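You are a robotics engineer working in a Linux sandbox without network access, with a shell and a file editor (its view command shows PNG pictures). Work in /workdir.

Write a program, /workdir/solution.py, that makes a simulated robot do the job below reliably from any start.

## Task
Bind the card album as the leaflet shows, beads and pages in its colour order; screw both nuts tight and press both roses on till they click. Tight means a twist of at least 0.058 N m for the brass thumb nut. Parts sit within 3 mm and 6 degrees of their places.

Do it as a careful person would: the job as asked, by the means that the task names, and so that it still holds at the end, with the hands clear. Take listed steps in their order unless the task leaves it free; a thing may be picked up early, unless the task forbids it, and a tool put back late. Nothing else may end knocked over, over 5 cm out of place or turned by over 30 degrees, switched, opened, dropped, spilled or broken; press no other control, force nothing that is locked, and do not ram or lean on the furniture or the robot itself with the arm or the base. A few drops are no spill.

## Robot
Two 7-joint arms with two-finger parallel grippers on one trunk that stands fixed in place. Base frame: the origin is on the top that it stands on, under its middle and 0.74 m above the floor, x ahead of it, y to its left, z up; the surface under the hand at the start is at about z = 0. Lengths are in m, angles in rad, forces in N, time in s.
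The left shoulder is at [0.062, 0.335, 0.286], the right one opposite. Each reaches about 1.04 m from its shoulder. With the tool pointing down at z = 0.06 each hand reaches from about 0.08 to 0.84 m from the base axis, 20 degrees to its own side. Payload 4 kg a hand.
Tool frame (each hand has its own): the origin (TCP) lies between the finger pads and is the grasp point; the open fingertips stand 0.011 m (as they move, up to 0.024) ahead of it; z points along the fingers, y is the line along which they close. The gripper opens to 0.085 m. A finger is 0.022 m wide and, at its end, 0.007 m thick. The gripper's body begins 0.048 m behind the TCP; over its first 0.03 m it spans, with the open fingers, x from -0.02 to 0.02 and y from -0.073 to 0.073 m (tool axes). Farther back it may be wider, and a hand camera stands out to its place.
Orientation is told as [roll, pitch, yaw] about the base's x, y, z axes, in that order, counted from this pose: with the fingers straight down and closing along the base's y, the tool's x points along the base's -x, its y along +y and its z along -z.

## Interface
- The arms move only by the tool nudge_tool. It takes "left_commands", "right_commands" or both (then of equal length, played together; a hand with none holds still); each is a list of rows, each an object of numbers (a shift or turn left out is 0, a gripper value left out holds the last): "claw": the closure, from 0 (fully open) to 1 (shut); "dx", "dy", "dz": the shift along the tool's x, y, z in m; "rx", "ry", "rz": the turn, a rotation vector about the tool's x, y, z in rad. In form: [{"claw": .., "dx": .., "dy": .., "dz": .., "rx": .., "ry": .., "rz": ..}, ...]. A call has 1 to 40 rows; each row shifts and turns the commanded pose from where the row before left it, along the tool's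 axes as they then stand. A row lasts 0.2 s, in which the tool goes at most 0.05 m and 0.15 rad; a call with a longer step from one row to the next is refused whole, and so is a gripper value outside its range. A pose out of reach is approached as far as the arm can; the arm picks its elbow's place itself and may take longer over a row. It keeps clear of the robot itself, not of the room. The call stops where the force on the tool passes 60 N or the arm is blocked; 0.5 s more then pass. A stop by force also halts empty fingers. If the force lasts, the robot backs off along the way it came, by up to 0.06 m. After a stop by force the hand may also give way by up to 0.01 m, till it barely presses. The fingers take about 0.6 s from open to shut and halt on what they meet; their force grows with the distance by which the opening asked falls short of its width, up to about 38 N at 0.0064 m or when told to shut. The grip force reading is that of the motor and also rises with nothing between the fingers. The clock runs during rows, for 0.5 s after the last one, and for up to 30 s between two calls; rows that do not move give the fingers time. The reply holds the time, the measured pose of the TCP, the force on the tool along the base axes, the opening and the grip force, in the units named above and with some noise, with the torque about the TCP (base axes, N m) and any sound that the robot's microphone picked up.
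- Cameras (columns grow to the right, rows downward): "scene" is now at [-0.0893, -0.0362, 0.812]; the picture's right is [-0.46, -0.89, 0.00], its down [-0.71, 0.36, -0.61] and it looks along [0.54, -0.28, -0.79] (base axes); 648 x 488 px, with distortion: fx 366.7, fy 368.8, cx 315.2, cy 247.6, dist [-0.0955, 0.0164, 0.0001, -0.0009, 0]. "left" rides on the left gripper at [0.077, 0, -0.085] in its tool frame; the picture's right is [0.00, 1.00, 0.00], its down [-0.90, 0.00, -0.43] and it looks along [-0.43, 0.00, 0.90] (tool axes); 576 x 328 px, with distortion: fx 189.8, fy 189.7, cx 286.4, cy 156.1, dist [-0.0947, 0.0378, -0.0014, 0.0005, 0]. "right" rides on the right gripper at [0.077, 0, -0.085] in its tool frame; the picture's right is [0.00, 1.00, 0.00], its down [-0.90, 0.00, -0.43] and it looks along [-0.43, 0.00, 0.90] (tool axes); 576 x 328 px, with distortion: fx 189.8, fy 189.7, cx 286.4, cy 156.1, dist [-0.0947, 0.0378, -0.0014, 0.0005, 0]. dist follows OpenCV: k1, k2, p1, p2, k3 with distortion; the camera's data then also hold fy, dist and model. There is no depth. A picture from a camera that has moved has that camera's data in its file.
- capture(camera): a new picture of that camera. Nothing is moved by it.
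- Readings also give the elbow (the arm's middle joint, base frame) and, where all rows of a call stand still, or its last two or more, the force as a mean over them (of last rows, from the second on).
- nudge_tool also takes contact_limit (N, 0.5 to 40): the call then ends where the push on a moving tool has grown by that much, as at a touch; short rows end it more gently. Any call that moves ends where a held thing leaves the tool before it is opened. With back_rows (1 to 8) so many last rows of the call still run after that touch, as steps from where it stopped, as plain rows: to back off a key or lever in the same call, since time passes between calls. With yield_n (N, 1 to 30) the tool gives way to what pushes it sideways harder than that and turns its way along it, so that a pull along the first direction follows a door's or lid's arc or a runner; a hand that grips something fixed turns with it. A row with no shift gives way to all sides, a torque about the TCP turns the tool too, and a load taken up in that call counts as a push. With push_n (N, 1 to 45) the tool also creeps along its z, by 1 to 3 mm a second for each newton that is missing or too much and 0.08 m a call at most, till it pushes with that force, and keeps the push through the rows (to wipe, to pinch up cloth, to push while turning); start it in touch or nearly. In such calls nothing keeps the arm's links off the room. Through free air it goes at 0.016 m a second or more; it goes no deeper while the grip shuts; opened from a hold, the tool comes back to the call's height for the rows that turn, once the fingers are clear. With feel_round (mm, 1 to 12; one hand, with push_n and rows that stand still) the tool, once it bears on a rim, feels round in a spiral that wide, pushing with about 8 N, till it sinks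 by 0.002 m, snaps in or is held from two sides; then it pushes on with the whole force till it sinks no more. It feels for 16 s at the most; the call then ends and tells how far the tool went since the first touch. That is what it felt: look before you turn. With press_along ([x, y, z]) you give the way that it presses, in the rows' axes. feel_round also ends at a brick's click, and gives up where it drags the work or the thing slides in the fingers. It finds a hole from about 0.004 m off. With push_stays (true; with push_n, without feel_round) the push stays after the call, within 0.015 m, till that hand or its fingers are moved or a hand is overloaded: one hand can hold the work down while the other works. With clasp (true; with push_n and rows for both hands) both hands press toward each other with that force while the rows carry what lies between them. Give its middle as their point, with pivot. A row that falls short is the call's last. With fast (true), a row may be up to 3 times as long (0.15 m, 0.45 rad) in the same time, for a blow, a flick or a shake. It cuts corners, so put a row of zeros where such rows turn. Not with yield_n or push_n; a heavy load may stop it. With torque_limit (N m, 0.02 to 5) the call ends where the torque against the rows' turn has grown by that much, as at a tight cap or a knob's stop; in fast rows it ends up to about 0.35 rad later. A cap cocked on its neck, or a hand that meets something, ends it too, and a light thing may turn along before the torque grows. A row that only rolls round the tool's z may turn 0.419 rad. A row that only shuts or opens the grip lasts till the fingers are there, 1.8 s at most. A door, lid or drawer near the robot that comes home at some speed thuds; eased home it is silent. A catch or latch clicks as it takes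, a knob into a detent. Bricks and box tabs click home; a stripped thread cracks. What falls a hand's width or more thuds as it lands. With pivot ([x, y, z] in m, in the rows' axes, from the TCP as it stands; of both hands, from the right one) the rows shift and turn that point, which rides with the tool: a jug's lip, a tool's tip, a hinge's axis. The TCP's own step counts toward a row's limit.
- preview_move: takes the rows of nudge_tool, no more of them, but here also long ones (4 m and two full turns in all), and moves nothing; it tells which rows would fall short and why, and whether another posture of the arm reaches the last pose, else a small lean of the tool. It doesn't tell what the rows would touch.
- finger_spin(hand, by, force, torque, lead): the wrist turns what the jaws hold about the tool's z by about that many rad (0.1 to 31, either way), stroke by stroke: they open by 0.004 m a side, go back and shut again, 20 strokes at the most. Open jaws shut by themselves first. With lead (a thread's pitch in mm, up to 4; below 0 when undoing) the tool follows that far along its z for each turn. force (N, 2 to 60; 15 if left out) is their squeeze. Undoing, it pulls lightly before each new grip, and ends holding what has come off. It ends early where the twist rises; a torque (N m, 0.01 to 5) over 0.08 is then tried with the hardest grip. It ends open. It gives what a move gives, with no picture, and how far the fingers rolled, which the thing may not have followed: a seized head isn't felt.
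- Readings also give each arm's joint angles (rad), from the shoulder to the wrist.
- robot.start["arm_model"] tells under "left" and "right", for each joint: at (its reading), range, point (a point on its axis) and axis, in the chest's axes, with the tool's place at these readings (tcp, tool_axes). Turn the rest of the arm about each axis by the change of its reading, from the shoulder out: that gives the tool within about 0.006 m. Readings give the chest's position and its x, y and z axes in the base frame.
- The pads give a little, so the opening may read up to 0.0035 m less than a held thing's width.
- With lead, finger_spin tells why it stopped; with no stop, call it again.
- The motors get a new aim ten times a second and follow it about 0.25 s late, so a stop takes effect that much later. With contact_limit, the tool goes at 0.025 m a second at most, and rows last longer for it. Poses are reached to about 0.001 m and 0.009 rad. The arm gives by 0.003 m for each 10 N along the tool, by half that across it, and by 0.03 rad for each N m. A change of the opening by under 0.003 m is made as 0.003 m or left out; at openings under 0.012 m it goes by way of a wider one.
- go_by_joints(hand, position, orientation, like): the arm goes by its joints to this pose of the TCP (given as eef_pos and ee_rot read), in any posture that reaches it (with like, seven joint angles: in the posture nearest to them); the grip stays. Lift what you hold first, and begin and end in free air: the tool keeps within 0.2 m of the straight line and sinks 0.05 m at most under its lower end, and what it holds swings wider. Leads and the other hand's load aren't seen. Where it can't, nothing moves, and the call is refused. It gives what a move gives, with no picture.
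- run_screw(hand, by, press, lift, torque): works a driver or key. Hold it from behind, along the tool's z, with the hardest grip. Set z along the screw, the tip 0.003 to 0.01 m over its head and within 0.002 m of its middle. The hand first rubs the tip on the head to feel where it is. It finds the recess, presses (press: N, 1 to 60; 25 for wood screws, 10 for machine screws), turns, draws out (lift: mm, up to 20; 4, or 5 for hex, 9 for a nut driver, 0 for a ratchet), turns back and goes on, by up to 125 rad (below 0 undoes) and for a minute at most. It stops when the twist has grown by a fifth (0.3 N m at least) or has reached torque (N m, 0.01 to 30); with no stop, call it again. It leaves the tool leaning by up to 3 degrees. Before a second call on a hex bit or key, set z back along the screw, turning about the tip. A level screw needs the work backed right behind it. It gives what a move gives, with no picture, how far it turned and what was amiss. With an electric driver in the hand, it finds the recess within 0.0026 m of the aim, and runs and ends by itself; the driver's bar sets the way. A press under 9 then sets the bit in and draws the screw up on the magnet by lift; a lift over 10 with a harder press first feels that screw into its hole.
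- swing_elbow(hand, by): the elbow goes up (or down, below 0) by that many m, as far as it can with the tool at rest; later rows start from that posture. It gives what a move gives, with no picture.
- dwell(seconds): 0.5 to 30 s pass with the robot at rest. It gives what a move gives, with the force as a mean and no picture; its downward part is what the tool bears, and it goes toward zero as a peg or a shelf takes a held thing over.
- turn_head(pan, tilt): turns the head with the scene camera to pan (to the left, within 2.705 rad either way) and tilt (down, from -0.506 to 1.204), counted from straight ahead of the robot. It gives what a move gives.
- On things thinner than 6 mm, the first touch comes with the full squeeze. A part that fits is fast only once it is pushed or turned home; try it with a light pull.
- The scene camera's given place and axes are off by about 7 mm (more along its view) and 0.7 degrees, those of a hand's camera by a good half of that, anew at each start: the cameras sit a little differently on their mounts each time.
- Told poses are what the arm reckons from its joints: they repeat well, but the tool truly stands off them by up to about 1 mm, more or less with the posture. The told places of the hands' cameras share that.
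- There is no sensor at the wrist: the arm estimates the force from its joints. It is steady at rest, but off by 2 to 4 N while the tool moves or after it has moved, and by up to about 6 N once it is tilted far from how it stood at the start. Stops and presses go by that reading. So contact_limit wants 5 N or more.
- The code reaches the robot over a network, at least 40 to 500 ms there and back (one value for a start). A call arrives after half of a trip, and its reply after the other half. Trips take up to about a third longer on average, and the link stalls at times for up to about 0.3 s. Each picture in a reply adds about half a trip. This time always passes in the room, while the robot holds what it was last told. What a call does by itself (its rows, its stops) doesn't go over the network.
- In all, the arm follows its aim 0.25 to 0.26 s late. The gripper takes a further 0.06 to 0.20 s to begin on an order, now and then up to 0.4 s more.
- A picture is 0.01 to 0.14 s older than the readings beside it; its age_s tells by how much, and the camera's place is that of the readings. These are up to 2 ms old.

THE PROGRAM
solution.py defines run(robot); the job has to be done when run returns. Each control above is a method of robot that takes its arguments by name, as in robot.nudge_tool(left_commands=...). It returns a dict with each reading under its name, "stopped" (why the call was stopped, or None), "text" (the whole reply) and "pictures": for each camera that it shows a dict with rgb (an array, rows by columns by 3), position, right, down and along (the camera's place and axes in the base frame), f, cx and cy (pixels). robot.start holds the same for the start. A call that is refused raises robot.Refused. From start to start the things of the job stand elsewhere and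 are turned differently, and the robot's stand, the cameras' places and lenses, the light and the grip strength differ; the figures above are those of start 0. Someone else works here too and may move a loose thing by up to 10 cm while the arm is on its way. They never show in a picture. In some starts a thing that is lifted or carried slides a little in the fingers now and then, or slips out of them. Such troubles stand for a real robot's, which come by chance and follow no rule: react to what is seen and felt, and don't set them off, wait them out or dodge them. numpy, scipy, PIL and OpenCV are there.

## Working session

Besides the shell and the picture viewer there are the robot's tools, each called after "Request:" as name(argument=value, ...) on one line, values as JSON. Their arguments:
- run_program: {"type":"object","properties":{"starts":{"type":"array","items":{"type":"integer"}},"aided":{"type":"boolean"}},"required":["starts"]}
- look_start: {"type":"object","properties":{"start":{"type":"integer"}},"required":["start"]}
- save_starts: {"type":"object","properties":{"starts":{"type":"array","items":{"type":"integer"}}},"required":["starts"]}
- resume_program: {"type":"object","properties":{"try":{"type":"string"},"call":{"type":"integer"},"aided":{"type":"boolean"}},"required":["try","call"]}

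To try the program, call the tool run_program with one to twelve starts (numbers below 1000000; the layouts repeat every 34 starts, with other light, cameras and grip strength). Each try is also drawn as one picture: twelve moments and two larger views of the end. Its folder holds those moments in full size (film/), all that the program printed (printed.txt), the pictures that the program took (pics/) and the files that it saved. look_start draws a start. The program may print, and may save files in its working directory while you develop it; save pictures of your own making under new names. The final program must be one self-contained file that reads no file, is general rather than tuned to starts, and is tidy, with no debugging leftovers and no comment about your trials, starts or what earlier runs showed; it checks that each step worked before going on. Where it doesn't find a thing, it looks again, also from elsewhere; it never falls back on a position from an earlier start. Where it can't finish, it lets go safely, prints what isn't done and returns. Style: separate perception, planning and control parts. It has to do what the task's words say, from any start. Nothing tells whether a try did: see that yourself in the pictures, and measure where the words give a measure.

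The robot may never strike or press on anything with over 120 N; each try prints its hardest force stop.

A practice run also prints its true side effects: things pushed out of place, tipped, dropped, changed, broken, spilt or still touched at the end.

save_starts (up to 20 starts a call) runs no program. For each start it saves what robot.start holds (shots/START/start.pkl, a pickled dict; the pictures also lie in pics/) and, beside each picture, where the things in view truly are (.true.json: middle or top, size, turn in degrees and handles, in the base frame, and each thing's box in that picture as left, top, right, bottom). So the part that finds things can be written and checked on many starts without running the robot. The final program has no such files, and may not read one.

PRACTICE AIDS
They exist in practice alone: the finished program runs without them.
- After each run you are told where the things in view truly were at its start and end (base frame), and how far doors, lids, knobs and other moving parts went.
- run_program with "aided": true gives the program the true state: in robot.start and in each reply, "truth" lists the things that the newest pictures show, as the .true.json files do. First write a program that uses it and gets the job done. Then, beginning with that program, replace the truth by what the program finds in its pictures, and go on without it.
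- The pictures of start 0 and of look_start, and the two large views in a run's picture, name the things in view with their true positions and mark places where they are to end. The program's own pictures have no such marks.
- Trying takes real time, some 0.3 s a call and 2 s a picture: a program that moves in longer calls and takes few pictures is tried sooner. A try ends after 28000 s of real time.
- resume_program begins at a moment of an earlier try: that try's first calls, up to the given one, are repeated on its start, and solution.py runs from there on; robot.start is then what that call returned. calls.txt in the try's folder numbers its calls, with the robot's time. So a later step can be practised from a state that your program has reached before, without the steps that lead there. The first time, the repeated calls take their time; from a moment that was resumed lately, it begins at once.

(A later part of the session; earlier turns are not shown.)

```bash
cd /workdir; ls; wc -l src/*; cat src/a_base.py src/b_shapes.py
```

```text
ba.py
boards.pkl
build.py
cal.pkl
data.pkl
dev.py
ed.py
exp1.py
exp2.py
exp3.py
exp4.py
feat.pkl
fitik.py
footer.py
geo.py
geomeas.py
kin.py
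lib0.py
lib1.py
mkdata.py
pics
runs
shots
solution.py
src
start0
t1.py
t2.py
t3.py
t4.py
t5.py
v
  111 src/a_base.py
  143 src/b_shapes.py
  147 src/c_view.py
  170 src/d_boards.py
  192 src/e_parts.py
  117 src/f_scene.py
   85 src/g_kinematics.py
  192 src/h_planner.py
   93 src/i_hand.py
  371 src/j_job.py
 1621 total
"""Binds the card album with the right arm, in the order that its leaflet shows."""

import functools
import itertools
from dataclasses import dataclass, field

import cv2
import numpy as np
from scipy.ndimage import binary_fill_holes
from scipy.spatial.transform import Rotation

# ======================================================================================
# Geometry
# ======================================================================================

X, Y, Z = np.eye(3)
TOOL_DOWN = np.diag([-1.0, 1.0, -1.0])


def unit(v):
    return v / np.linalg.norm(v, axis=-1, keepdims=True)


def wrap(angle):
    return (angle + np.pi) % (2 * np.pi) - np.pi


def turn(rotation_vector):
    return cv2.Rodrigues(np.asarray(rotation_vector, float))[0]


def rotation_vector(matrix):
    return Rotation.from_matrix(matrix).as_rotvec()


def turn_onto(a, b):
    """The least rotation that takes the unit vector a to b."""
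    axis = np.cross(a, b)
    return turn(axis * np.arctan2(np.linalg.norm(axis), a @ b) / (np.linalg.norm(axis) + 1e-12))


@dataclass(frozen=True)
class Pose:
    """A place p and axes R (as columns)."""

    p: np.ndarray
    R: np.ndarray = field(default_factory=lambda: np.eye(3))

    @staticmethod
    def level(x, y, z, yaw=0.0):
        return Pose(np.array([x, y, z], float), turn(Z * yaw))

    def __call__(self, points):
        return np.asarray(points) @ self.R.T + self.p

    def __matmul__(self, other):
        return Pose(self(other.p), self.R @ other.R)

    def inverse(self):
        return Pose(-self.R.T @ self.p, self.R.T)

    def shifted(self, shift):
        return Pose(self.p + shift, self.R)

    def at_height(self, z):
        return self.shifted(Z * (z - self.p[2]))

    def adjusted(self, step):
        """Shifted by step[:3] and turned about its own place by step[3:]."""
        return Pose(self.p + step[:3], turn(step[3:]) @ self.R)

    def towards(self, other, share):
        spin = rotation_vector(other.R @ self.R.T)
        return self.adjusted(share * np.r_[other.p - self.p, spin])

    @property
    def yaw(self):
        return np.arctan2(self.R[1, 0], self.R[0, 0])

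    @property
    def tilt(self):
        """The angle between its z and the vertical, whichever end is up."""
        return np.arccos(min(1.0, abs(self.R[2, 2])))


def tool_axes(yaw, lean=0.0):
    """Fingers down, turned by yaw; a positive lean brings the camera's side up."""
    return turn(Z * yaw) @ TOOL_DOWN @ turn(Y * lean)


def ring(radius, centre=(0, 0, 0), count=24):
    angles = np.arange(count) * 2 * np.pi / count
    return np.c_[radius * np.cos(angles), radius * np.sin(angles), np.zeros(count)] + centre


def prism(centre, radius, height, count=12):
    return np.vstack([ring(radius, centre, count), ring(radius, centre + height * Z, count)])


def corners_of(x0, x1, y0, y1, z=0.0):
    return np.array([[x0, y0, z], [x1, y0, z], [x1, y1, z], [x0, y1, z]])


def lattice(*axes):
    return np.stack(np.meshgrid(*axes, indexing="ij"), -1).reshape(-1, len(axes))


def outside_rectangle(local, half):
    """The signed distance of points from a rectangle about the origin."""
    excess = np.abs(local[..., :2]) - half
    return np.linalg.norm(np.maximum(excess, 0), axis=-1) + np.minimum(excess.max(-1), 0)


# ======================================================================================
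# The things of the job and the gripper (metres; a thing's origin is its underside's middle)
# ======================================================================================

MAT_TOP = 0.006
BOARD_HALF = np.array([0.0625, 0.06])  # the spine lies at -x
POSTS = np.array([[-0.05, -0.036, 0.0], [-0.05, 0.036, 0.0]])
POST_TOP, POST_RADIUS, POST_TIP_RADIUS, THREAD_LENGTH = 0.077, 0.0025, 0.0016, 0.012
HOLE_RADIUS = 0.00325
BUTTON = np.array([0.0364, 0.012, 0.0])
BUTTON_RADIUS, BUTTON_HEIGHT = 0.011, 0.010
STUDS = np.array([[-0.0058, -0.036, 0.0], [0.0362, -0.036, 0.0]])
STUD_RADIUS, STUD_HEIGHT = 0.002, 0.0065


def circle_edges(radius, centre, count=24):
    """The points of a level circle, and their tangents."""
    return ring(radius, centre, count), np.cross(Z, ring(1.0, count=count))


def rectangle_edges(x0, x1, y0, y1, z, spacing=0.006):
    corners = corners_of(x0, x1, y0, y1, z)
    sides = [np.linspace(start, end, int(np.linalg.norm(end - start) / spacing) + 2)[1:-1]
             for start, end in zip(corners, np.roll(corners, -1, 0))]
    return joined([(side, np.tile(unit(side[-1] - side[0]), (len(side), 1))) for side in sides])


def facing(edges, eye):
    """How squarely the wall under each edge point faces the eye, as a cosine."""
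    points, tangents = edges
    return (unit(eye - points) * np.cross(tangents, Z)).sum(1)


def only(edges, chosen):
    return edges[0][chosen], edges[1][chosen]


def flank_edges(radius, centre, heights, eye):
    """The two straight silhouette lines of an upright cylinder."""
    toward = (eye - centre)[:2]
    distance = np.linalg.norm(toward)
    if distance < 1.5 * radius:
        return np.zeros((0, 3)), np.zeros((0, 3))
    angles = np.arctan2(toward[1], toward[0]) + np.array([-1, 1]) * np.arccos(radius / distance)
    angle, height = lattice(angles, heights).T
    points = np.c_[radius * np.cos(angle), radius * np.sin(angle), height] + centre
    return points, np.tile(Z, (len(points), 1))


def joined(edges):
    return tuple(np.vstack(part) for part in zip(*edges))


@dataclass(frozen=True)
class Board:
    """A page or cover, with a light inlay and a button to hold it by."""

    height: float
    inlay: tuple
    punched: bool = True

    def edges(self, eye):
        (x, y), top = BOARD_HALF, self.height
        rim = rectangle_edges(-x, x, -y, y, top)
        button = circle_edges(BUTTON_RADIUS, BUTTON + top * Z)
        button[0][facing(button, eye) < 0, 2] += BUTTON_HEIGHT
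        holes = [circle_edges(HOLE_RADIUS, centre + top * Z, 12) for centre in POSTS if self.punched]
        return joined([only(rim, facing(rim, eye) < 0.2), rectangle_edges(*self.inlay, top), button, *holes])


@dataclass(frozen=True)
class Round:
    """A bead, nut or rose; its flank ends at the shoulder."""

    radius: float
    shoulder: float
    height: float
    bore: float = 0.0

    def edges(self, eye):
        edges = [flank_edges(self.radius, np.zeros(3), np.linspace(0.2, 0.8, 4) * self.shoulder, eye)]
        for level, face_seen in ((self.shoulder, eye[2] > self.shoulder), (0.0, eye[2] < 0)):
            rim = circle_edges(self.radius, level * Z, 32)
            edges.append(only(rim, face_seen | (facing(rim, eye) > 0.15)))
            if face_seen and self.bore:
                edges.append(circle_edges(self.bore, level * Z, 16))
        return joined(edges)


@dataclass(frozen=True)
class Pins:
    """A pair of upright pins with tapered tips: the posts or the studs."""

    places: np.ndarray
    radius: float
    tip_radius: float
    height: float
    bare: float

    def edges(self, eye):
        edges = []
        for place in self.places:
            shoulder = circle_edges(self.radius, place + (self.height - 0.002) * Z, 12)
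            edges += [circle_edges(self.tip_radius, place + self.height * Z, 16),
                      only(shoulder, np.abs(facing(shoulder, eye)) < 0.25),
                      flank_edges(self.radius, place, self.height - np.linspace(0.003, self.bare, 8), eye)]
        return joined(edges)


PAGE = Board(0.0025, (-0.0271, 0.0554, -0.0533, 0.0533))
BACK_COVER = Board(0.0045, (-0.0292, 0.0576, -0.0545, 0.0545), punched=False)
FRONT_COVER = Board(0.0035, (-0.0292, 0.0576, 0.0288, 0.0554))
BEAD = Round(0.0085, 0.010, 0.010, 0.003)
NUT = Round(0.0125, 0.012, 0.013)
ROSE = Round(0.013, 0.009, 0.016)
KNOB = Round(BUTTON_RADIUS, BUTTON_HEIGHT, BUTTON_HEIGHT)
SHAPES = {"back cover": BACK_COVER, "front cover": FRONT_COVER, "nut": NUT, "rose": ROSE,
          "pink bead": BEAD, "white bead": BEAD,
          "green page": PAGE, "blue page": PAGE, "yellow page": PAGE, "purple page": PAGE}


def fingertip(opening):
    """How far the fingertips stand ahead of the TCP."""
    return np.sqrt(0.057**2 - (opening / 2 - 0.006) ** 2) - 0.033


def finger_boxes(opening):
    """The fingers, their links and the palm as boxes in the tool frame: a low and a high corner each."""
    tip, side = fingertip(opening), opening / 2
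    finger = [[[-0.011, side, tip - 0.038], [0.011, side + 0.007, tip]],
              [[-0.008, side, tip - 0.05], [0.008, side + 0.013, tip - 0.009]],
              [[-0.016, side, tip - 0.07], [0.016, side + 0.033, tip - 0.043]],
              [[-0.02, 0.007, -0.1], [0.02, side / 4 + 0.062, tip - 0.068]]]
    mirrored = np.sort(np.array(finger) * [1, -1, 1], axis=1)
    return np.concatenate([finger, mirrored, [[[-0.03, -0.04, -0.1], [0.03, 0.04, -0.056]]]])


CAMERA_IN_TOOL = np.array([0.077, 0.0, -0.085])
WRIST_BOXES = np.array([[[-0.04, -0.045, -0.16], [0.04, 0.045, -0.075]],
                        [[-0.048, -0.048, -0.36], [0.048, 0.048, -0.16]],
                        [[0.03, -0.065, -0.13], [0.1, 0.065, -0.075]]])
```

```bash
cd /workdir; cat src/j_job.py
```

```text
# ======================================================================================
# Control: the job
# ======================================================================================

GRIP_LIFT = 0.0006  # a thing rises by so much as the fingers squeeze it
LEFT_HAND_REST = np.array([0.40, 0.13, 0.53])
ELBOW_OUT_POSTURE = np.array([-0.5, 0.6, -1.5, 2.1, 0.65, 1.1, 1.8])
SURVEY = [Pose(np.array(place), tool_axes(np.radians(yaw), lean)) for *place, yaw, lean in (
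    (0.25, -0.19, 0.20, 0, 0), (0.41, -0.2, 0.17, 0, 0), (0.57, -0.2, 0.17, 0, 0), (0.55, -0.17, 0.15, -90, 0),
    (0.79, -0.2, 0.17, -179, 0.35), (0.66, -0.2, 0.17, -179, 0), (0.50, -0.2, 0.17, -179, 0))]


class GaveUp(Exception):
    pass


def note(*words):
    pass


class Handler:
    """Looks for the loose things, takes them and sets them down."""

    def __init__(self, robot):
        self.robot, self.hand = robot, Hand(robot, "right")
        self.kinematics = Kinematics(robot.start, "right")
        self.scene = self.planner = self.held = None

    def make_ready(self):
        """Takes the left hand out of the way, and brings the right elbow outward."""
        left = Hand(self.robot, "left")
        left.move(Pose(LEFT_HAND_REST, left.command.R))
        goal = SURVEY[0]
        self.hand.call("go_by_joints", goal, hand="right", position=goal.p.tolist(), orientation=[0.0, 0.0, 0.0],
                       like=self.kinematics.inverse(goal, ELBOW_OUT_POSTURE, SWIVEL).tolist())

    def explore(self):
        """Calibrates the camera, finds the things and reads the leaflet; returns its order."""
        views = []
        for pose in SURVEY:
            self.hand.move(pose)
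            views.append(self.hand.look())
        self.hand.gains = colour_gains(views)
        for view in views:
            view.rgb *= self.hand.gains
        sightings = [(view, board) for view in views for board in find_boards(view)]
        self.hand.mount = calibrate_mount(sightings)
        boards = distinct([Thing(board.kind, fit_pose([view], board.shape, view.camera @ view.told.inverse() @ board.pose,
                                                      slack(0.003, 0.001, 0.02, 0.02), (2, 1.5)),
                                 board.score - steepness(view, board.middle)) for view, board in sightings], 0.05)
        for view in views:
            view.remount(self.hand.mount)
        table = find_table(views, boards)
        back = next(board for board in boards if board.kind == "back cover")
        boards.remove(back)
        for x, y, z in ((0, -0.12, 0.19), (0.05, -0.14, 0.2), (-0.05, -0.12, 0.18)):
            self.hand.move(Pose(np.array([table.mat.p[0] + x, y, z]), tool_axes(-np.pi / 2, 1.2)))
            view = self.hand.look()
            leaflet, score = find_leaflet(view, table)
            order = read_leaflet(view, leaflet) if score > 0.25 else None
            note("leaflet", score, order)
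            if order:
                break
        else:
            raise GaveUp("the leaflet could not be read")
        self.scene = Scene(table, leaflet, Album(Pose.level(*back.pose.p[:2], MAT_TOP, back.pose.yaw)), boards)
        self.planner = Planner(self.kinematics, self.scene)
        for view in views:
            self.scene.notice(view)
        return order

    def search(self):
        """Looks over the whole mat again, each time from a little elsewhere."""
        shift = np.random.default_rng().uniform(-1, 1, 3) * [0.02, 0.05, 0.0]
        for pose in SURVEY:
            if self.travel(pose.shifted(shift), FULL_OPENING):
                view = self.hand.look()
                self.scene.notice_boards(view, search=True)
                self.scene.notice(view)

    def route(self, goal):
        load = self.held.pose(underside(self.held.shape)) if self.held else np.zeros((0, 3))
        return self.planner.route(self.hand.command, self.hand.joints, goal, load)

    def travel(self, goal, opening=None):
        """Goes to the goal by way of the travelling height; returns whether it got there."""
        self.keep_elbow_out()
        route = self.route(goal)
        return route is not None and not self.hand.follow(route[0], opening)

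    def keep_elbow_out(self):
        places = self.kinematics.forward(self.hand.joints)[1]
        if abs(self.kinematics.swivel(places) - SWIVEL) > 0.3 and self.hand.pose.p[2] > TRAVEL_HEIGHT - 0.005:
            pose = self.kinematics.forward(self.hand.joints)[0]
            joints = self.kinematics.inverse(pose, self.hand.joints, SWIVEL)
            by = 0.0 if joints is None else self.kinematics.forward(joints)[1][3, 2] - places[3, 2]
            if abs(by) > 0.02:
                note("swing", self.kinematics.swivel(places), by)
                self.hand.call("swing_elbow", self.hand.command, hand="right", by=float(by))

    def first_grasp(self, thing, yaws=YAWS, leans=LEANS):
        """The best grasp that the arm can get to, and its lean."""
        grasps = self.planner.grasps(thing, yaws, leans, self.scene.album.pose.yaw)
        return next((grasp for grasp in grasps[:25] if self.route(grasp[0])), (None, None))

    def examine(self, thing, axes):
        """Looks closely at a thing; returns it as it lies, or None if it is not there."""
        upward = 0.2 if isinstance(thing.shape, Board) else 0.1
        if not any(self.travel(viewpoint(axes, thing.middle, height, upward), FULL_OPENING)
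                   for height in (TRAVEL_HEIGHT, 0.17)):
            return None
        view = self.hand.look()
        self.scene.notice(view)
        seen = nearest([other for other in self.scene.loose if isinstance(other.shape, type(thing.shape))],
                       thing.middle, 0.02)
        if seen is None:
            return None
        if isinstance(seen.shape, Round):
            fit = fit_part(view, seen, self.scene.table)
        else:
            pose = fit_pose([view], seen.shape, seen.pose, slack(0.003, 0.001, 0.03, 0.03))
            fit = Thing(seen.kind, pose, support([view], seen.shape, pose))
        note("examined", fit.kind, fit.pose.p, np.degrees(fit.pose.tilt), fit.score)
        seen.kind, seen.pose = fit.kind, fit.pose
        return seen if seen.kind == thing.kind else None

    def take(self, thing, grasp):
        """Grips the thing and lifts it; returns whether it is in the hand."""
        hand, shape = self.hand, thing.shape
        above = 0.022 * Z
        if not self.travel(grasp.shifted(above), jaw_opening(shape)):
            return False
        view = hand.look()
        pose = fit_pose([view], shape, thing.pose, slack(0.002, 0.0002, 0, 0.02 * isinstance(shape, Board)), (3, 2, 1.5))
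        shift = Thing(thing.kind, pose).handle[1].p - thing.handle[1].p
        note("hover", shift * 1e3, support([view], shape, pose), view.outline(shape, pose)[3])
        kind = thing.kind
        if shape is BEAD:
            thing.kind = name_bead(view, pose)
        if support([view], shape, pose) < 0.3 or np.linalg.norm(shift) > 0.004 or thing.kind != kind:
            hand.rise(TRAVEL_HEIGHT)
            return False
        grasp = grasp.shifted(shift * [1, 1, 0])
        hand.follow(line(hand.command, grasp, step=0.004), rest=0, contact_limit=TOUCH)
        in_hand = hand.pose.inverse() @ pose.shifted(GRIP_LIFT * Z)
        if hand.pose.p[2] < grasp.p[2] + 0.003:
            hand.set_opening(0.0)
            if self.grips(thing):
                self.held = centred(Thing(thing.kind, in_hand))
                note("gripped", hand.opening, self.held.pose.p * 1e3, in_hand.p * 1e3)
                self.scene.loose.remove(thing)
                hand.rise(TRAVEL_HEIGHT)
                return self.still_holds()
            hand.set_opening(jaw_opening(shape))
        hand.rise(TRAVEL_HEIGHT)
        return False

    def grips(self, thing):
        handle = thing.handle[0]
        return handle.shoulder - 0.004 < self.hand.opening < np.hypot(2 * handle.radius, handle.height) + 0.001

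    def still_holds(self):
        """Whether the thing is still in the hand; if not, it is looked for."""
        if self.held and not self.grips(self.held):
            note("lost", self.held.kind, self.hand.pose.p)
            self.held = None
            self.search()
        return self.held is not None

    def set_down(self, lean, reserved=()):
        """Puts the held thing on a free place of the mat, as near to flat as the lean allows."""
        hand, held = self.hand, self.held
        lean = best_landing(held, held.pose.R[:, 2], lean)[0]
        parkings = self.planner.parkings(held, held.pose, lean, hand.command, reserved)
        parking = next((pose for pose in itertools.islice(parkings, 40) if self.route(pose)), None)
        if parking is None:
            raise GaveUp(f"there is no room to set down the {held.kind}")
        arrived = self.travel(parking.shifted(0.014 * Z))
        if self.still_holds() and arrived:
            hand.lower_gently(parking.p[2] - 0.001)
            self.release()
            pose = parking @ held.pose
            if isinstance(held.shape, Round):
                pose = Pose.level(*Thing(held.kind, pose).middle[:2], MAT_TOP)
            self.scene.loose.append(Thing(held.kind, pose, 0.0))

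    def release(self):
        self.hand.set_opening(jaw_opening(self.held.shape) - 0.003)
        self.held = None
        self.hand.rise(TRAVEL_HEIGHT)

    def make_room(self, board, in_hand, lean):
        """Moves small parts aside if the board could not be set down anywhere; returns whether it did."""
        lean, start = best_landing(board, in_hand.R[:, 2], lean)[0], self.hand.command
        if next(self.planner.parkings(board, in_hand, lean, start), None):
            return False
        parts = [thing for thing in self.scene.loose if isinstance(thing.shape, Round)]
        places = [Thing(board.kind, pose @ in_hand) for pose in
                  self.planner.parkings(board, in_hand, lean, start, ignoring=parts)]

        def in_the_way(place):
            return [part for part in parts
                    if outside_rectangle(place.pose.inverse()(part.middle), BOARD_HALF) < part.shape.radius + 0.008]

        if not places:
            raise GaveUp(f"there is no room to set down the {board.kind}")
        place = min(places, key=lambda place: len(in_the_way(place)))
        for part in in_the_way(place):
            part = self.examine(part, self.first_grasp(part)[0].R)
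            if part:
                self.bring_near(part, [place])
        return True

    def bring_near(self, thing, reserved=()):
        """Takes a thing however it can be taken, and sets it down where it is easier to take."""
        grasp, lean = self.first_grasp(thing)
        if grasp is None or isinstance(thing.shape, Board) and self.make_room(thing, grasp.inverse() @ thing.pose, lean):
            return
        note("bring near", thing.kind, np.degrees(lean_and_yaw(grasp.R)[1]), np.degrees(lean))
        if self.take(thing, grasp):
            self.set_down(lean, reserved)

    def is_ready(self, thing):
        """Whether it lies flat on the mat."""
        return thing.pose.R[2, 2] > np.cos(0.04) and self.scene.table.off_mat(thing.middle) < -0.003

    def fetch(self, kind, spins):
        """Takes a thing of this kind from straight above; a board with the hand at one of these angles to it."""
        tried = []
        for _ in range(14):
            things = [thing for thing in self.scene.loose if thing.kind == kind]
            if not things:
                self.search()
                continue
            thing = min(things, key=lambda thing: (
                np.linalg.norm(thing.middle - self.scene.album.pose.p) + 0.2 * (not self.is_ready(thing))
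                + 0.3 * sum(np.linalg.norm(thing.middle - place) < 0.02 for place in tried)))
            tried.append(thing.middle)
            grasp = self.upright_grasp(thing, spins) or self.first_grasp(thing)[0]
            thing = grasp and self.examine(thing, grasp.R)
            if not thing:
                continue
            grasp = self.upright_grasp(thing, spins)
            if grasp is None:
                self.bring_near(thing)
            elif self.take(thing, grasp):
                return
        raise GaveUp(f"no {kind} could be taken")

    def upright_grasp(self, thing, spins):
        if not self.is_ready(thing):
            return None
        if isinstance(thing.shape, Round):
            return self.first_grasp(thing, YAWS, [0.0])[0]
        grasps = (self.first_grasp(thing, [thing.pose.yaw + spin], [0.0])[0] for spin in spins)
        return next((grasp for grasp in grasps if grasp), None)


class Binder(Handler):
    """Puts the album together."""

    def spins(self):
        """The angles to the album at which the hand can work over it, the squarest first."""
        album = self.scene.album
        return [spin for spin in np.radians([0, 15, -15, 30, -30]) if all(
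            self.route(Pose(album.pose(place + 0.05 * Z), tool_axes(album.pose.yaw + spin + more)))
            for place, more in ((POSTS[0], 0.08), (POSTS[1], -0.08)))]

    def inspect(self, spin):
        """Looks at the album from over its button; returns the picture and the uppermost board."""
        album = self.scene.album
        for height in (TRAVEL_HEIGHT, TRAVEL_HEIGHT, 0.26, TRAVEL_HEIGHT, 0.3, TRAVEL_HEIGHT):
            before = album.pose
            over = Pose(before(BUTTON), tool_axes(before.yaw + spin)).at_height(height)
            if self.travel(over, FULL_OPENING):
                view = self.hand.look()
                top = album.locate(view)
                note("album", (album.pose.p - before.p) * 1e3, wrap(album.pose.yaw - before.yaw) * 1e3, top and (
                    (album.pose @ album.top().pose).inverse() @ top.pose).p * 1e3, top and top.pose.tilt,
                    support([view], album.posts(), album.pose))
                if top and height == TRAVEL_HEIGHT and np.linalg.norm(album.pose.p - before.p) < 0.01:
                    return view, top
        raise GaveUp("the album could not be found")

    def measure_held(self, view):
        """Finds how the thing sits in the fingers; returns whether it sits well enough to go on."""
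        held = self.held
        guess = view.tool @ held.pose
        board = isinstance(held.shape, Board)
        firm = fit_pose([view], held.shape, guess, slack(0.0005, 0.0007, 0.01 * board, 0.03 * board), (3, 2, 1.5))
        loose = fit_pose([view], held.shape, guess, slack(0.002, 0.002, 0.1, 0.1 * board), (5, 3, 2, 1.5))
        note("held", (view.tool.inverse() @ firm).p * 1e3 - held.pose.p * 1e3, firm.tilt, support([view], held.shape, firm),
             (view.tool.inverse() @ loose).p * 1e3 - held.pose.p * 1e3, loose.tilt, support([view], held.shape, loose))
        held.pose = view.tool.inverse() @ firm
        return True

    def over_seat(self, seat, height, spin):
        """The tool's pose that holds the thing level over its seat, at this height in the album."""
        album, held = self.scene.album, self.held
        goal = album.pose @ seat.at_height(height)
        if isinstance(held.shape, Board):
            return goal @ held.pose.inverse()
        axes = tool_axes(album.pose.yaw + spin)
        axes = turn_onto(axes @ held.pose.R[:, 2], Z) @ axes
        return Pose(goal.p - axes @ held.pose.p, axes)

    def line_up(self, seat, tip, spin):
        """Brings the held thing just over pins whose tips are at this height; returns whether it is there."""
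        hand, album, board = self.hand, self.scene.album, isinstance(self.held.shape, Board)
        aside = album.pose.R @ X * (0.022 if board else self.held.shape.radius)
        arrived = self.travel(self.over_seat(seat, tip + 0.008, spin).shifted(aside))
        if not self.still_holds() or not arrived:
            return False
        view = hand.look()
        if not self.measure_held(view):
            return False
        if self.held.kind != "rose":
            before = album.pose(POSTS)
            view.hide(Thing(self.held.kind, view.tool @ self.held.pose).bodies(0.0005))
            score = album.refine(view)
            note("posts", score, ((album.pose(POSTS) - before) @ album.pose.R)[:, :2].ravel() * 1e3)
        goal = self.over_seat(seat, tip + 0.003, spin)
        hand.approach(goal, self.held.pose(POSTS if board else np.zeros((1, 3))))
        note("lined up", (hand.pose.p - goal.p) * 1e3, rotation_vector(hand.pose.R @ goal.R.T) * 1e3)
        return True

    def thread(self, seat, spin):
        """Slides the held bead or board down the posts onto its seat."""
        hand = self.hand
        if not self.line_up(seat, POST_TOP, spin):
            return False
        seated = self.over_seat(seat, seat.p[2], spin).p[2]
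        if isinstance(self.held.shape, Board):
            hand.lower_gently(hand.pose.p[2] - 0.009)
            self.measure_held(hand.look())
        done = hand.press_down(seated - 0.001, 8.0)
        note("threaded", done, (hand.pose.p[2] - seated) * 1e3, hand.read("wrist_force"))
        if not done:
            hand.rise(TRAVEL_HEIGHT)
            return False
        self.release()
        return True

    def add(self, kind, index):
        album = self.scene.album
        spins = self.spins()
        seat = album.seat(kind, index)
        self.fetch(kind, spins)
        if kind in ("nut", "rose") or not any(self.held and self.thread(seat, spins[0]) for _ in range(3)):
            raise GaveUp("thread")
        album.fitted.append(Thing(kind, seat))
        self.inspect(spins[0])

    def bind(self):
        self.make_ready()
        order = self.explore()
        self.inspect(self.spins()[0])
        self.steps = [(kind, index) for kind in order + ["front cover", "nut", "rose"]
                      for index in range(1 if isinstance(SHAPES[kind], Board) else 2)]
        self.work()

    def work(self):
        while self.steps:
            self.add(*self.steps[0])
            self.steps.pop(0)


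def run(robot):
    Binder(robot).bind()
```

```bash
cd /workdir; cat src/i_hand.py; cat footer.py; cat build.py; cat exp4.py
```

```text
# ======================================================================================
# Control: one hand
# ======================================================================================

FULL_OPENING = 0.085
TOUCH = 6.0  # N


class Hand:
    """Moves a hand by rows, and keeps track of the pose that it was told to take."""

    def __init__(self, robot, side):
        self.robot, self.side, self.reading = robot, side, robot.start
        self.command = self.pose
        self.mount, self.gains = np.zeros(6), np.ones(3, np.float32)

    def read(self, name):
        return np.array(self.reading[f"{self.side}_{name}"])

    @property
    def pose(self):
        return Pose(self.read("eef_pos"), Rotation.from_euler("xyz", self.read("ee_rot")).as_matrix() @ TOOL_DOWN)

    @property
    def joints(self):
        return self.read("joint angles")

    @property
    def opening(self):
        return float(self.read("gripper_width"))

    def call(self, control, aim=None, **arguments):
        """Runs a control of the robot; returns why it stopped early, if it did."""
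        self.reading = getattr(self.robot, control)(**arguments)
        pose = self.pose
        arrived = aim is not None and not self.reading["stopped"] and (
            np.linalg.norm(aim.p - pose.p) < 0.003 and np.linalg.norm(rotation_vector(aim.R.T @ pose.R)) < 0.02)
        self.command = aim.shifted(0.3 * (pose.p - aim.p)) if arrived else pose
        return self.reading["stopped"]

    def follow(self, poses, opening=None, rest=1, **options):
        """Goes through the poses, a row each, and then stands still for some rows."""
        poses = list(poses) + [poses[-1] if poses else self.command] * rest
        for first in range(0, len(poses), 40):
            batch, rows = poses[first:first + 40], []
            for before, after in zip([poses[first - 1] if first else self.command] + batch, batch):
                step = before.inverse() @ after
                rows.append(dict(zip(("dx", "dy", "dz", "rx", "ry", "rz"),
                                     np.r_[step.p, rotation_vector(step.R)].tolist())))
            if opening is not None:
                rows[0]["claw"] = float(np.clip(1 - opening / FULL_OPENING, 0, 1))
            stopped = self.call("nudge_tool", batch[-1], **{f"{self.side}_commands": rows}, **options)
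            if stopped:
                return stopped
        return None

    def move(self, goal, step=ROW_SHIFT, **options):
        return self.follow(line(self.command, goal, step=step), **options)

    def rise(self, height, **options):
        """Goes straight up or down till the TCP is at this height."""
        return self.move(self.command.shifted(Z * (height - self.pose.p[2])), **options)

    def lower_gently(self, height, force=TOUCH):
        return self.rise(height, step=0.004, rest=0, contact_limit=force)

    def press_down(self, height, force):
        """Goes down to this height, on through stops by force for as long as it gets further."""
        before = np.inf
        while height + 0.0025 < self.pose.p[2] < before - 0.0015:
            before = self.pose.p[2]
            self.lower_gently(height, force)
        return self.pose.p[2] < height + 0.0035

    def approach(self, goal, points=np.zeros((1, 3)), tolerance=0.0007):
        """Comes down to the goal, and again with a better aim if these tool points stand beside their places."""
        aim = goal
        self.move(aim)
        for _ in range(3):
            error = (goal(points) - self.pose(points)) * [1, 1, 0]
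            if np.linalg.norm(error, axis=1).max() < tolerance:
                break
            aim = aim.shifted(0.5 * error.mean(0))
            self.follow([aim.shifted(0.005 * Z), aim])

    def set_opening(self, opening):
        self.follow([], opening, rest=2)

    def look(self):
        picture = self.robot.capture(camera=self.side)["pictures"][self.side]
        return View(picture, self.pose, self.opening, self.mount, self.gains)


# ---- development harness
import pickle, time, traceback, base64, zlib
np.set_printoptions(precision=2, suppress=True, linewidth=200)
_LOG = []; _F = []; _N = [0]; _T = [0.0]; _VIEWS = []
def _fmt(w):
    if isinstance(w, (float, np.floating)): return '%.3f' % w
    if isinstance(w, np.ndarray) and np.abs(w).max() < 1 and len(w) == 3 and np.abs(w*1000-np.round(w*1000)).max() >= 0: return np.array2string(w, precision=4)
    return str(w)
def note(*words):
    _F[0].write('c%d p%d t%.0f ' % (_N[0], len(_VIEWS) - 1, _T[0]) + ' '.join(map(_fmt, words)) + '\n'); _F[0].flush()
class _Spy:
    def __init__(s, r): s.r = r; s.start = r.start; s.Refused = r.Refused
    def __getattr__(s, name):
        def f(**k):
            if _T[0] > LIMIT[0] + LIMIT[1]: raise RuntimeError('dev time limit')
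            r = getattr(s.r, name)(**k); _N[0] += 1; _T[0] = r.get('t', _T[0])
            _LOG.append((_N[0], name, {a: (len(b) if 'commands' in a else b) for a, b in k.items()}, {a: b for a, b in r.items() if a not in ('pictures', 'arm_model')}))
            if r.get('stopped'): note('  stop:', name, r['stopped'][:70], r['right_eef_pos'], r['right_wrist_force'])
            return r
        return f
_look = Hand.look
def _spylook(self):
    v = _look(self)
    _VIEWS.append(dict(png=cv2.imencode('.png', np.round(v.rgb/self.gains).astype('u1'))[1], focal=v.focal, middle=v.middle, dist=v.distortion, told=(v.told.p, v.told.R), tool=(v.tool.p, v.tool.R), opening=self.opening, call=_N[0]))
    return v
Hand.look = _spylook
def _enc(o):
    if isinstance(o, (Pose, Thing, Album, Table, Scene, Kinematics)): return ('@', type(o).__name__, {k: _enc(v) for k, v in o.__dict__.items()})
    if isinstance(o, list): return [_enc(x) for x in o]
    return o
def _dec(o):
    if isinstance(o, tuple) and len(o) == 3 and isinstance(o[0], str) and o[0] == '@':
        x = object.__new__(globals()[o[1]]); x.__dict__.update({k: _dec(v) for k, v in o[2].items()}); return x
    if isinstance(o, list): return [_dec(x) for x in o]
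    return o
_STATES = {}
def _snap(b):
    _STATES[_N[0]] = dict(scene=_enc(b.scene), kin=_enc(b.kinematics), mount=b.hand.mount, gains=b.hand.gains, steps=list(getattr(b, 'steps', [])), held=_enc(b.held), command=_enc(b.hand.command), call=_N[0], pics=len(_VIEWS))
_add = Binder.add
def _spyadd(self, *a):
    LIMIT[0] = _T[0]; _snap(self); note('=====', *a); _dump(self); return _add(self, *a)
Binder.add = _spyadd
def _dump(b): pickle.dump(dict(log=_LOG, views=_VIEWS, states=_STATES, mount=b.hand.mount, gains=b.hand.gains), open('dev.pkl', 'wb'))
_run = run; _BS = []
_init = Handler.__init__
def _spyinit(self, robot): _BS.append(self); _init(self, robot)
Handler.__init__ = _spyinit
def run(robot):
    _F.append(open('notes.txt', 'w')); t = time.process_time(); robot = _Spy(robot); LIMIT[0] = _T[0] = robot.start['t']
    try:
        if RESUME:
            st = pickle.loads(zlib.decompress(base64.b64decode(RESUME))); b = object.__new__(Binder); _BS.append(b); _N[0] = st['call']
            b.robot = robot; b.hand = Hand(robot, 'right'); b.hand.mount = st['mount']; b.hand.gains = st['gains']; b.hand.command = _dec(st['command']); b.kinematics = _dec(st['kin']); b.scene = _dec(st['scene'])
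            b.planner = Planner(b.kinematics, b.scene); b.held = _dec(st['held']); b.steps = st['steps']
            (EXPERIMENT or Binder.work)(b)
        elif EXPERIMENT: EXPERIMENT(Binder(robot))
        else: _run(robot)
    except Exception:
        note(traceback.format_exc()); print(traceback.format_exc()[-80:])
    note('end; cpu', time.process_time() - t); _snap(_BS[0]); _dump(_BS[0])
LIMIT = [0, 170]; RESUME = None; EXPERIMENT = None
import glob,sys,pickle,base64,zlib,re
a=sys.argv[1:]
s=''.join(open(f).read() for f in sorted(glob.glob('/workdir/src/[a-z]_*.py')))
if 'final' not in a:
    s+=open('/workdir/footer.py').read()
    for x in a:
        if x.endswith('.py'): s+=open(x).read()
        if ':' in x:
            run,c=x.split(':'); st=pickle.load(open(f'/workdir/runs/{run}/dev.pkl','rb'))['states'][int(c)]
            s+='RESUME = %r\n'%base64.b64encode(zlib.compress(pickle.dumps(st)))
open('/workdir/solution.py','w').write(s); compile(s,'s','exec')
LIMIT[1]=900
def EXPERIMENT(b):
    al=b.scene.album; h=b.hand
    def trial(seat,dx,dy,rad=0):
        board=isinstance(b.held.shape,Board)
        s=seat.shifted(np.array([dx,dy,0])*1e-3); b.line_up(s,POST_TOP-.001,0.); g=b.over_seat(seat,POST_TOP,0.); c=h.command.at_height(g.p[2]); st=None
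        if rad:
            P=[c.shifted(-Z*.003),c.shifted(-Z*.006)]+[c.shifted(np.array([rad*np.cos(k*1.1),rad*np.sin(k*1.1),-7-k*.2])*1e-3) for k in range(19)]+[c.shifted(-Z*.011)]
            h.follow(P); note('  ramp',np.round((h.pose.p-g.p)*1e3,1).tolist(),h.read('wrist_force'))
        st=h.lower_gently(g.p[2]-.013,5)
        if board:
            v=h.look(); p=fit_pose([v],PAGE,v.tool@b.held.pose,slack(.002,.002,.1,.03),(5,3,2,1.5)); note('  page',(p(POSTS)[:,2]-MAT_TOP-POST_TOP)*1e3,p.tilt,h.read('wrist_force'),h.read('wrist_torque'))
        note('TRIAL',dx,dy,rad,np.round((h.pose.p-g.p)*1e3,1).tolist(),bool(st)); h.move(h.command.shifted(Z*(g.p[2]+.006-h.pose.p[2])),step=.008)
    seat=al.seat('white bead',0); b.fetch('white bead',[0.]) 
    for d in ((.8,0),(0,.8),(-.6,0),(0,-.8)): trial(seat,*d,.8)
    h.rise(.13); b.set_down(0.)
    seat=al.seat('yellow page',0); b.fetch('yellow page',[0.])
    for d in ((0,0),(.9,0),(0,.9),(-.9,0),(0,-.9)): trial(seat,*d)
    for d in ((.9,0),(0,.9),(-.9,0),(0,-.9)): trial(seat,*d,.8)
    trial(seat,2.5,0)
```

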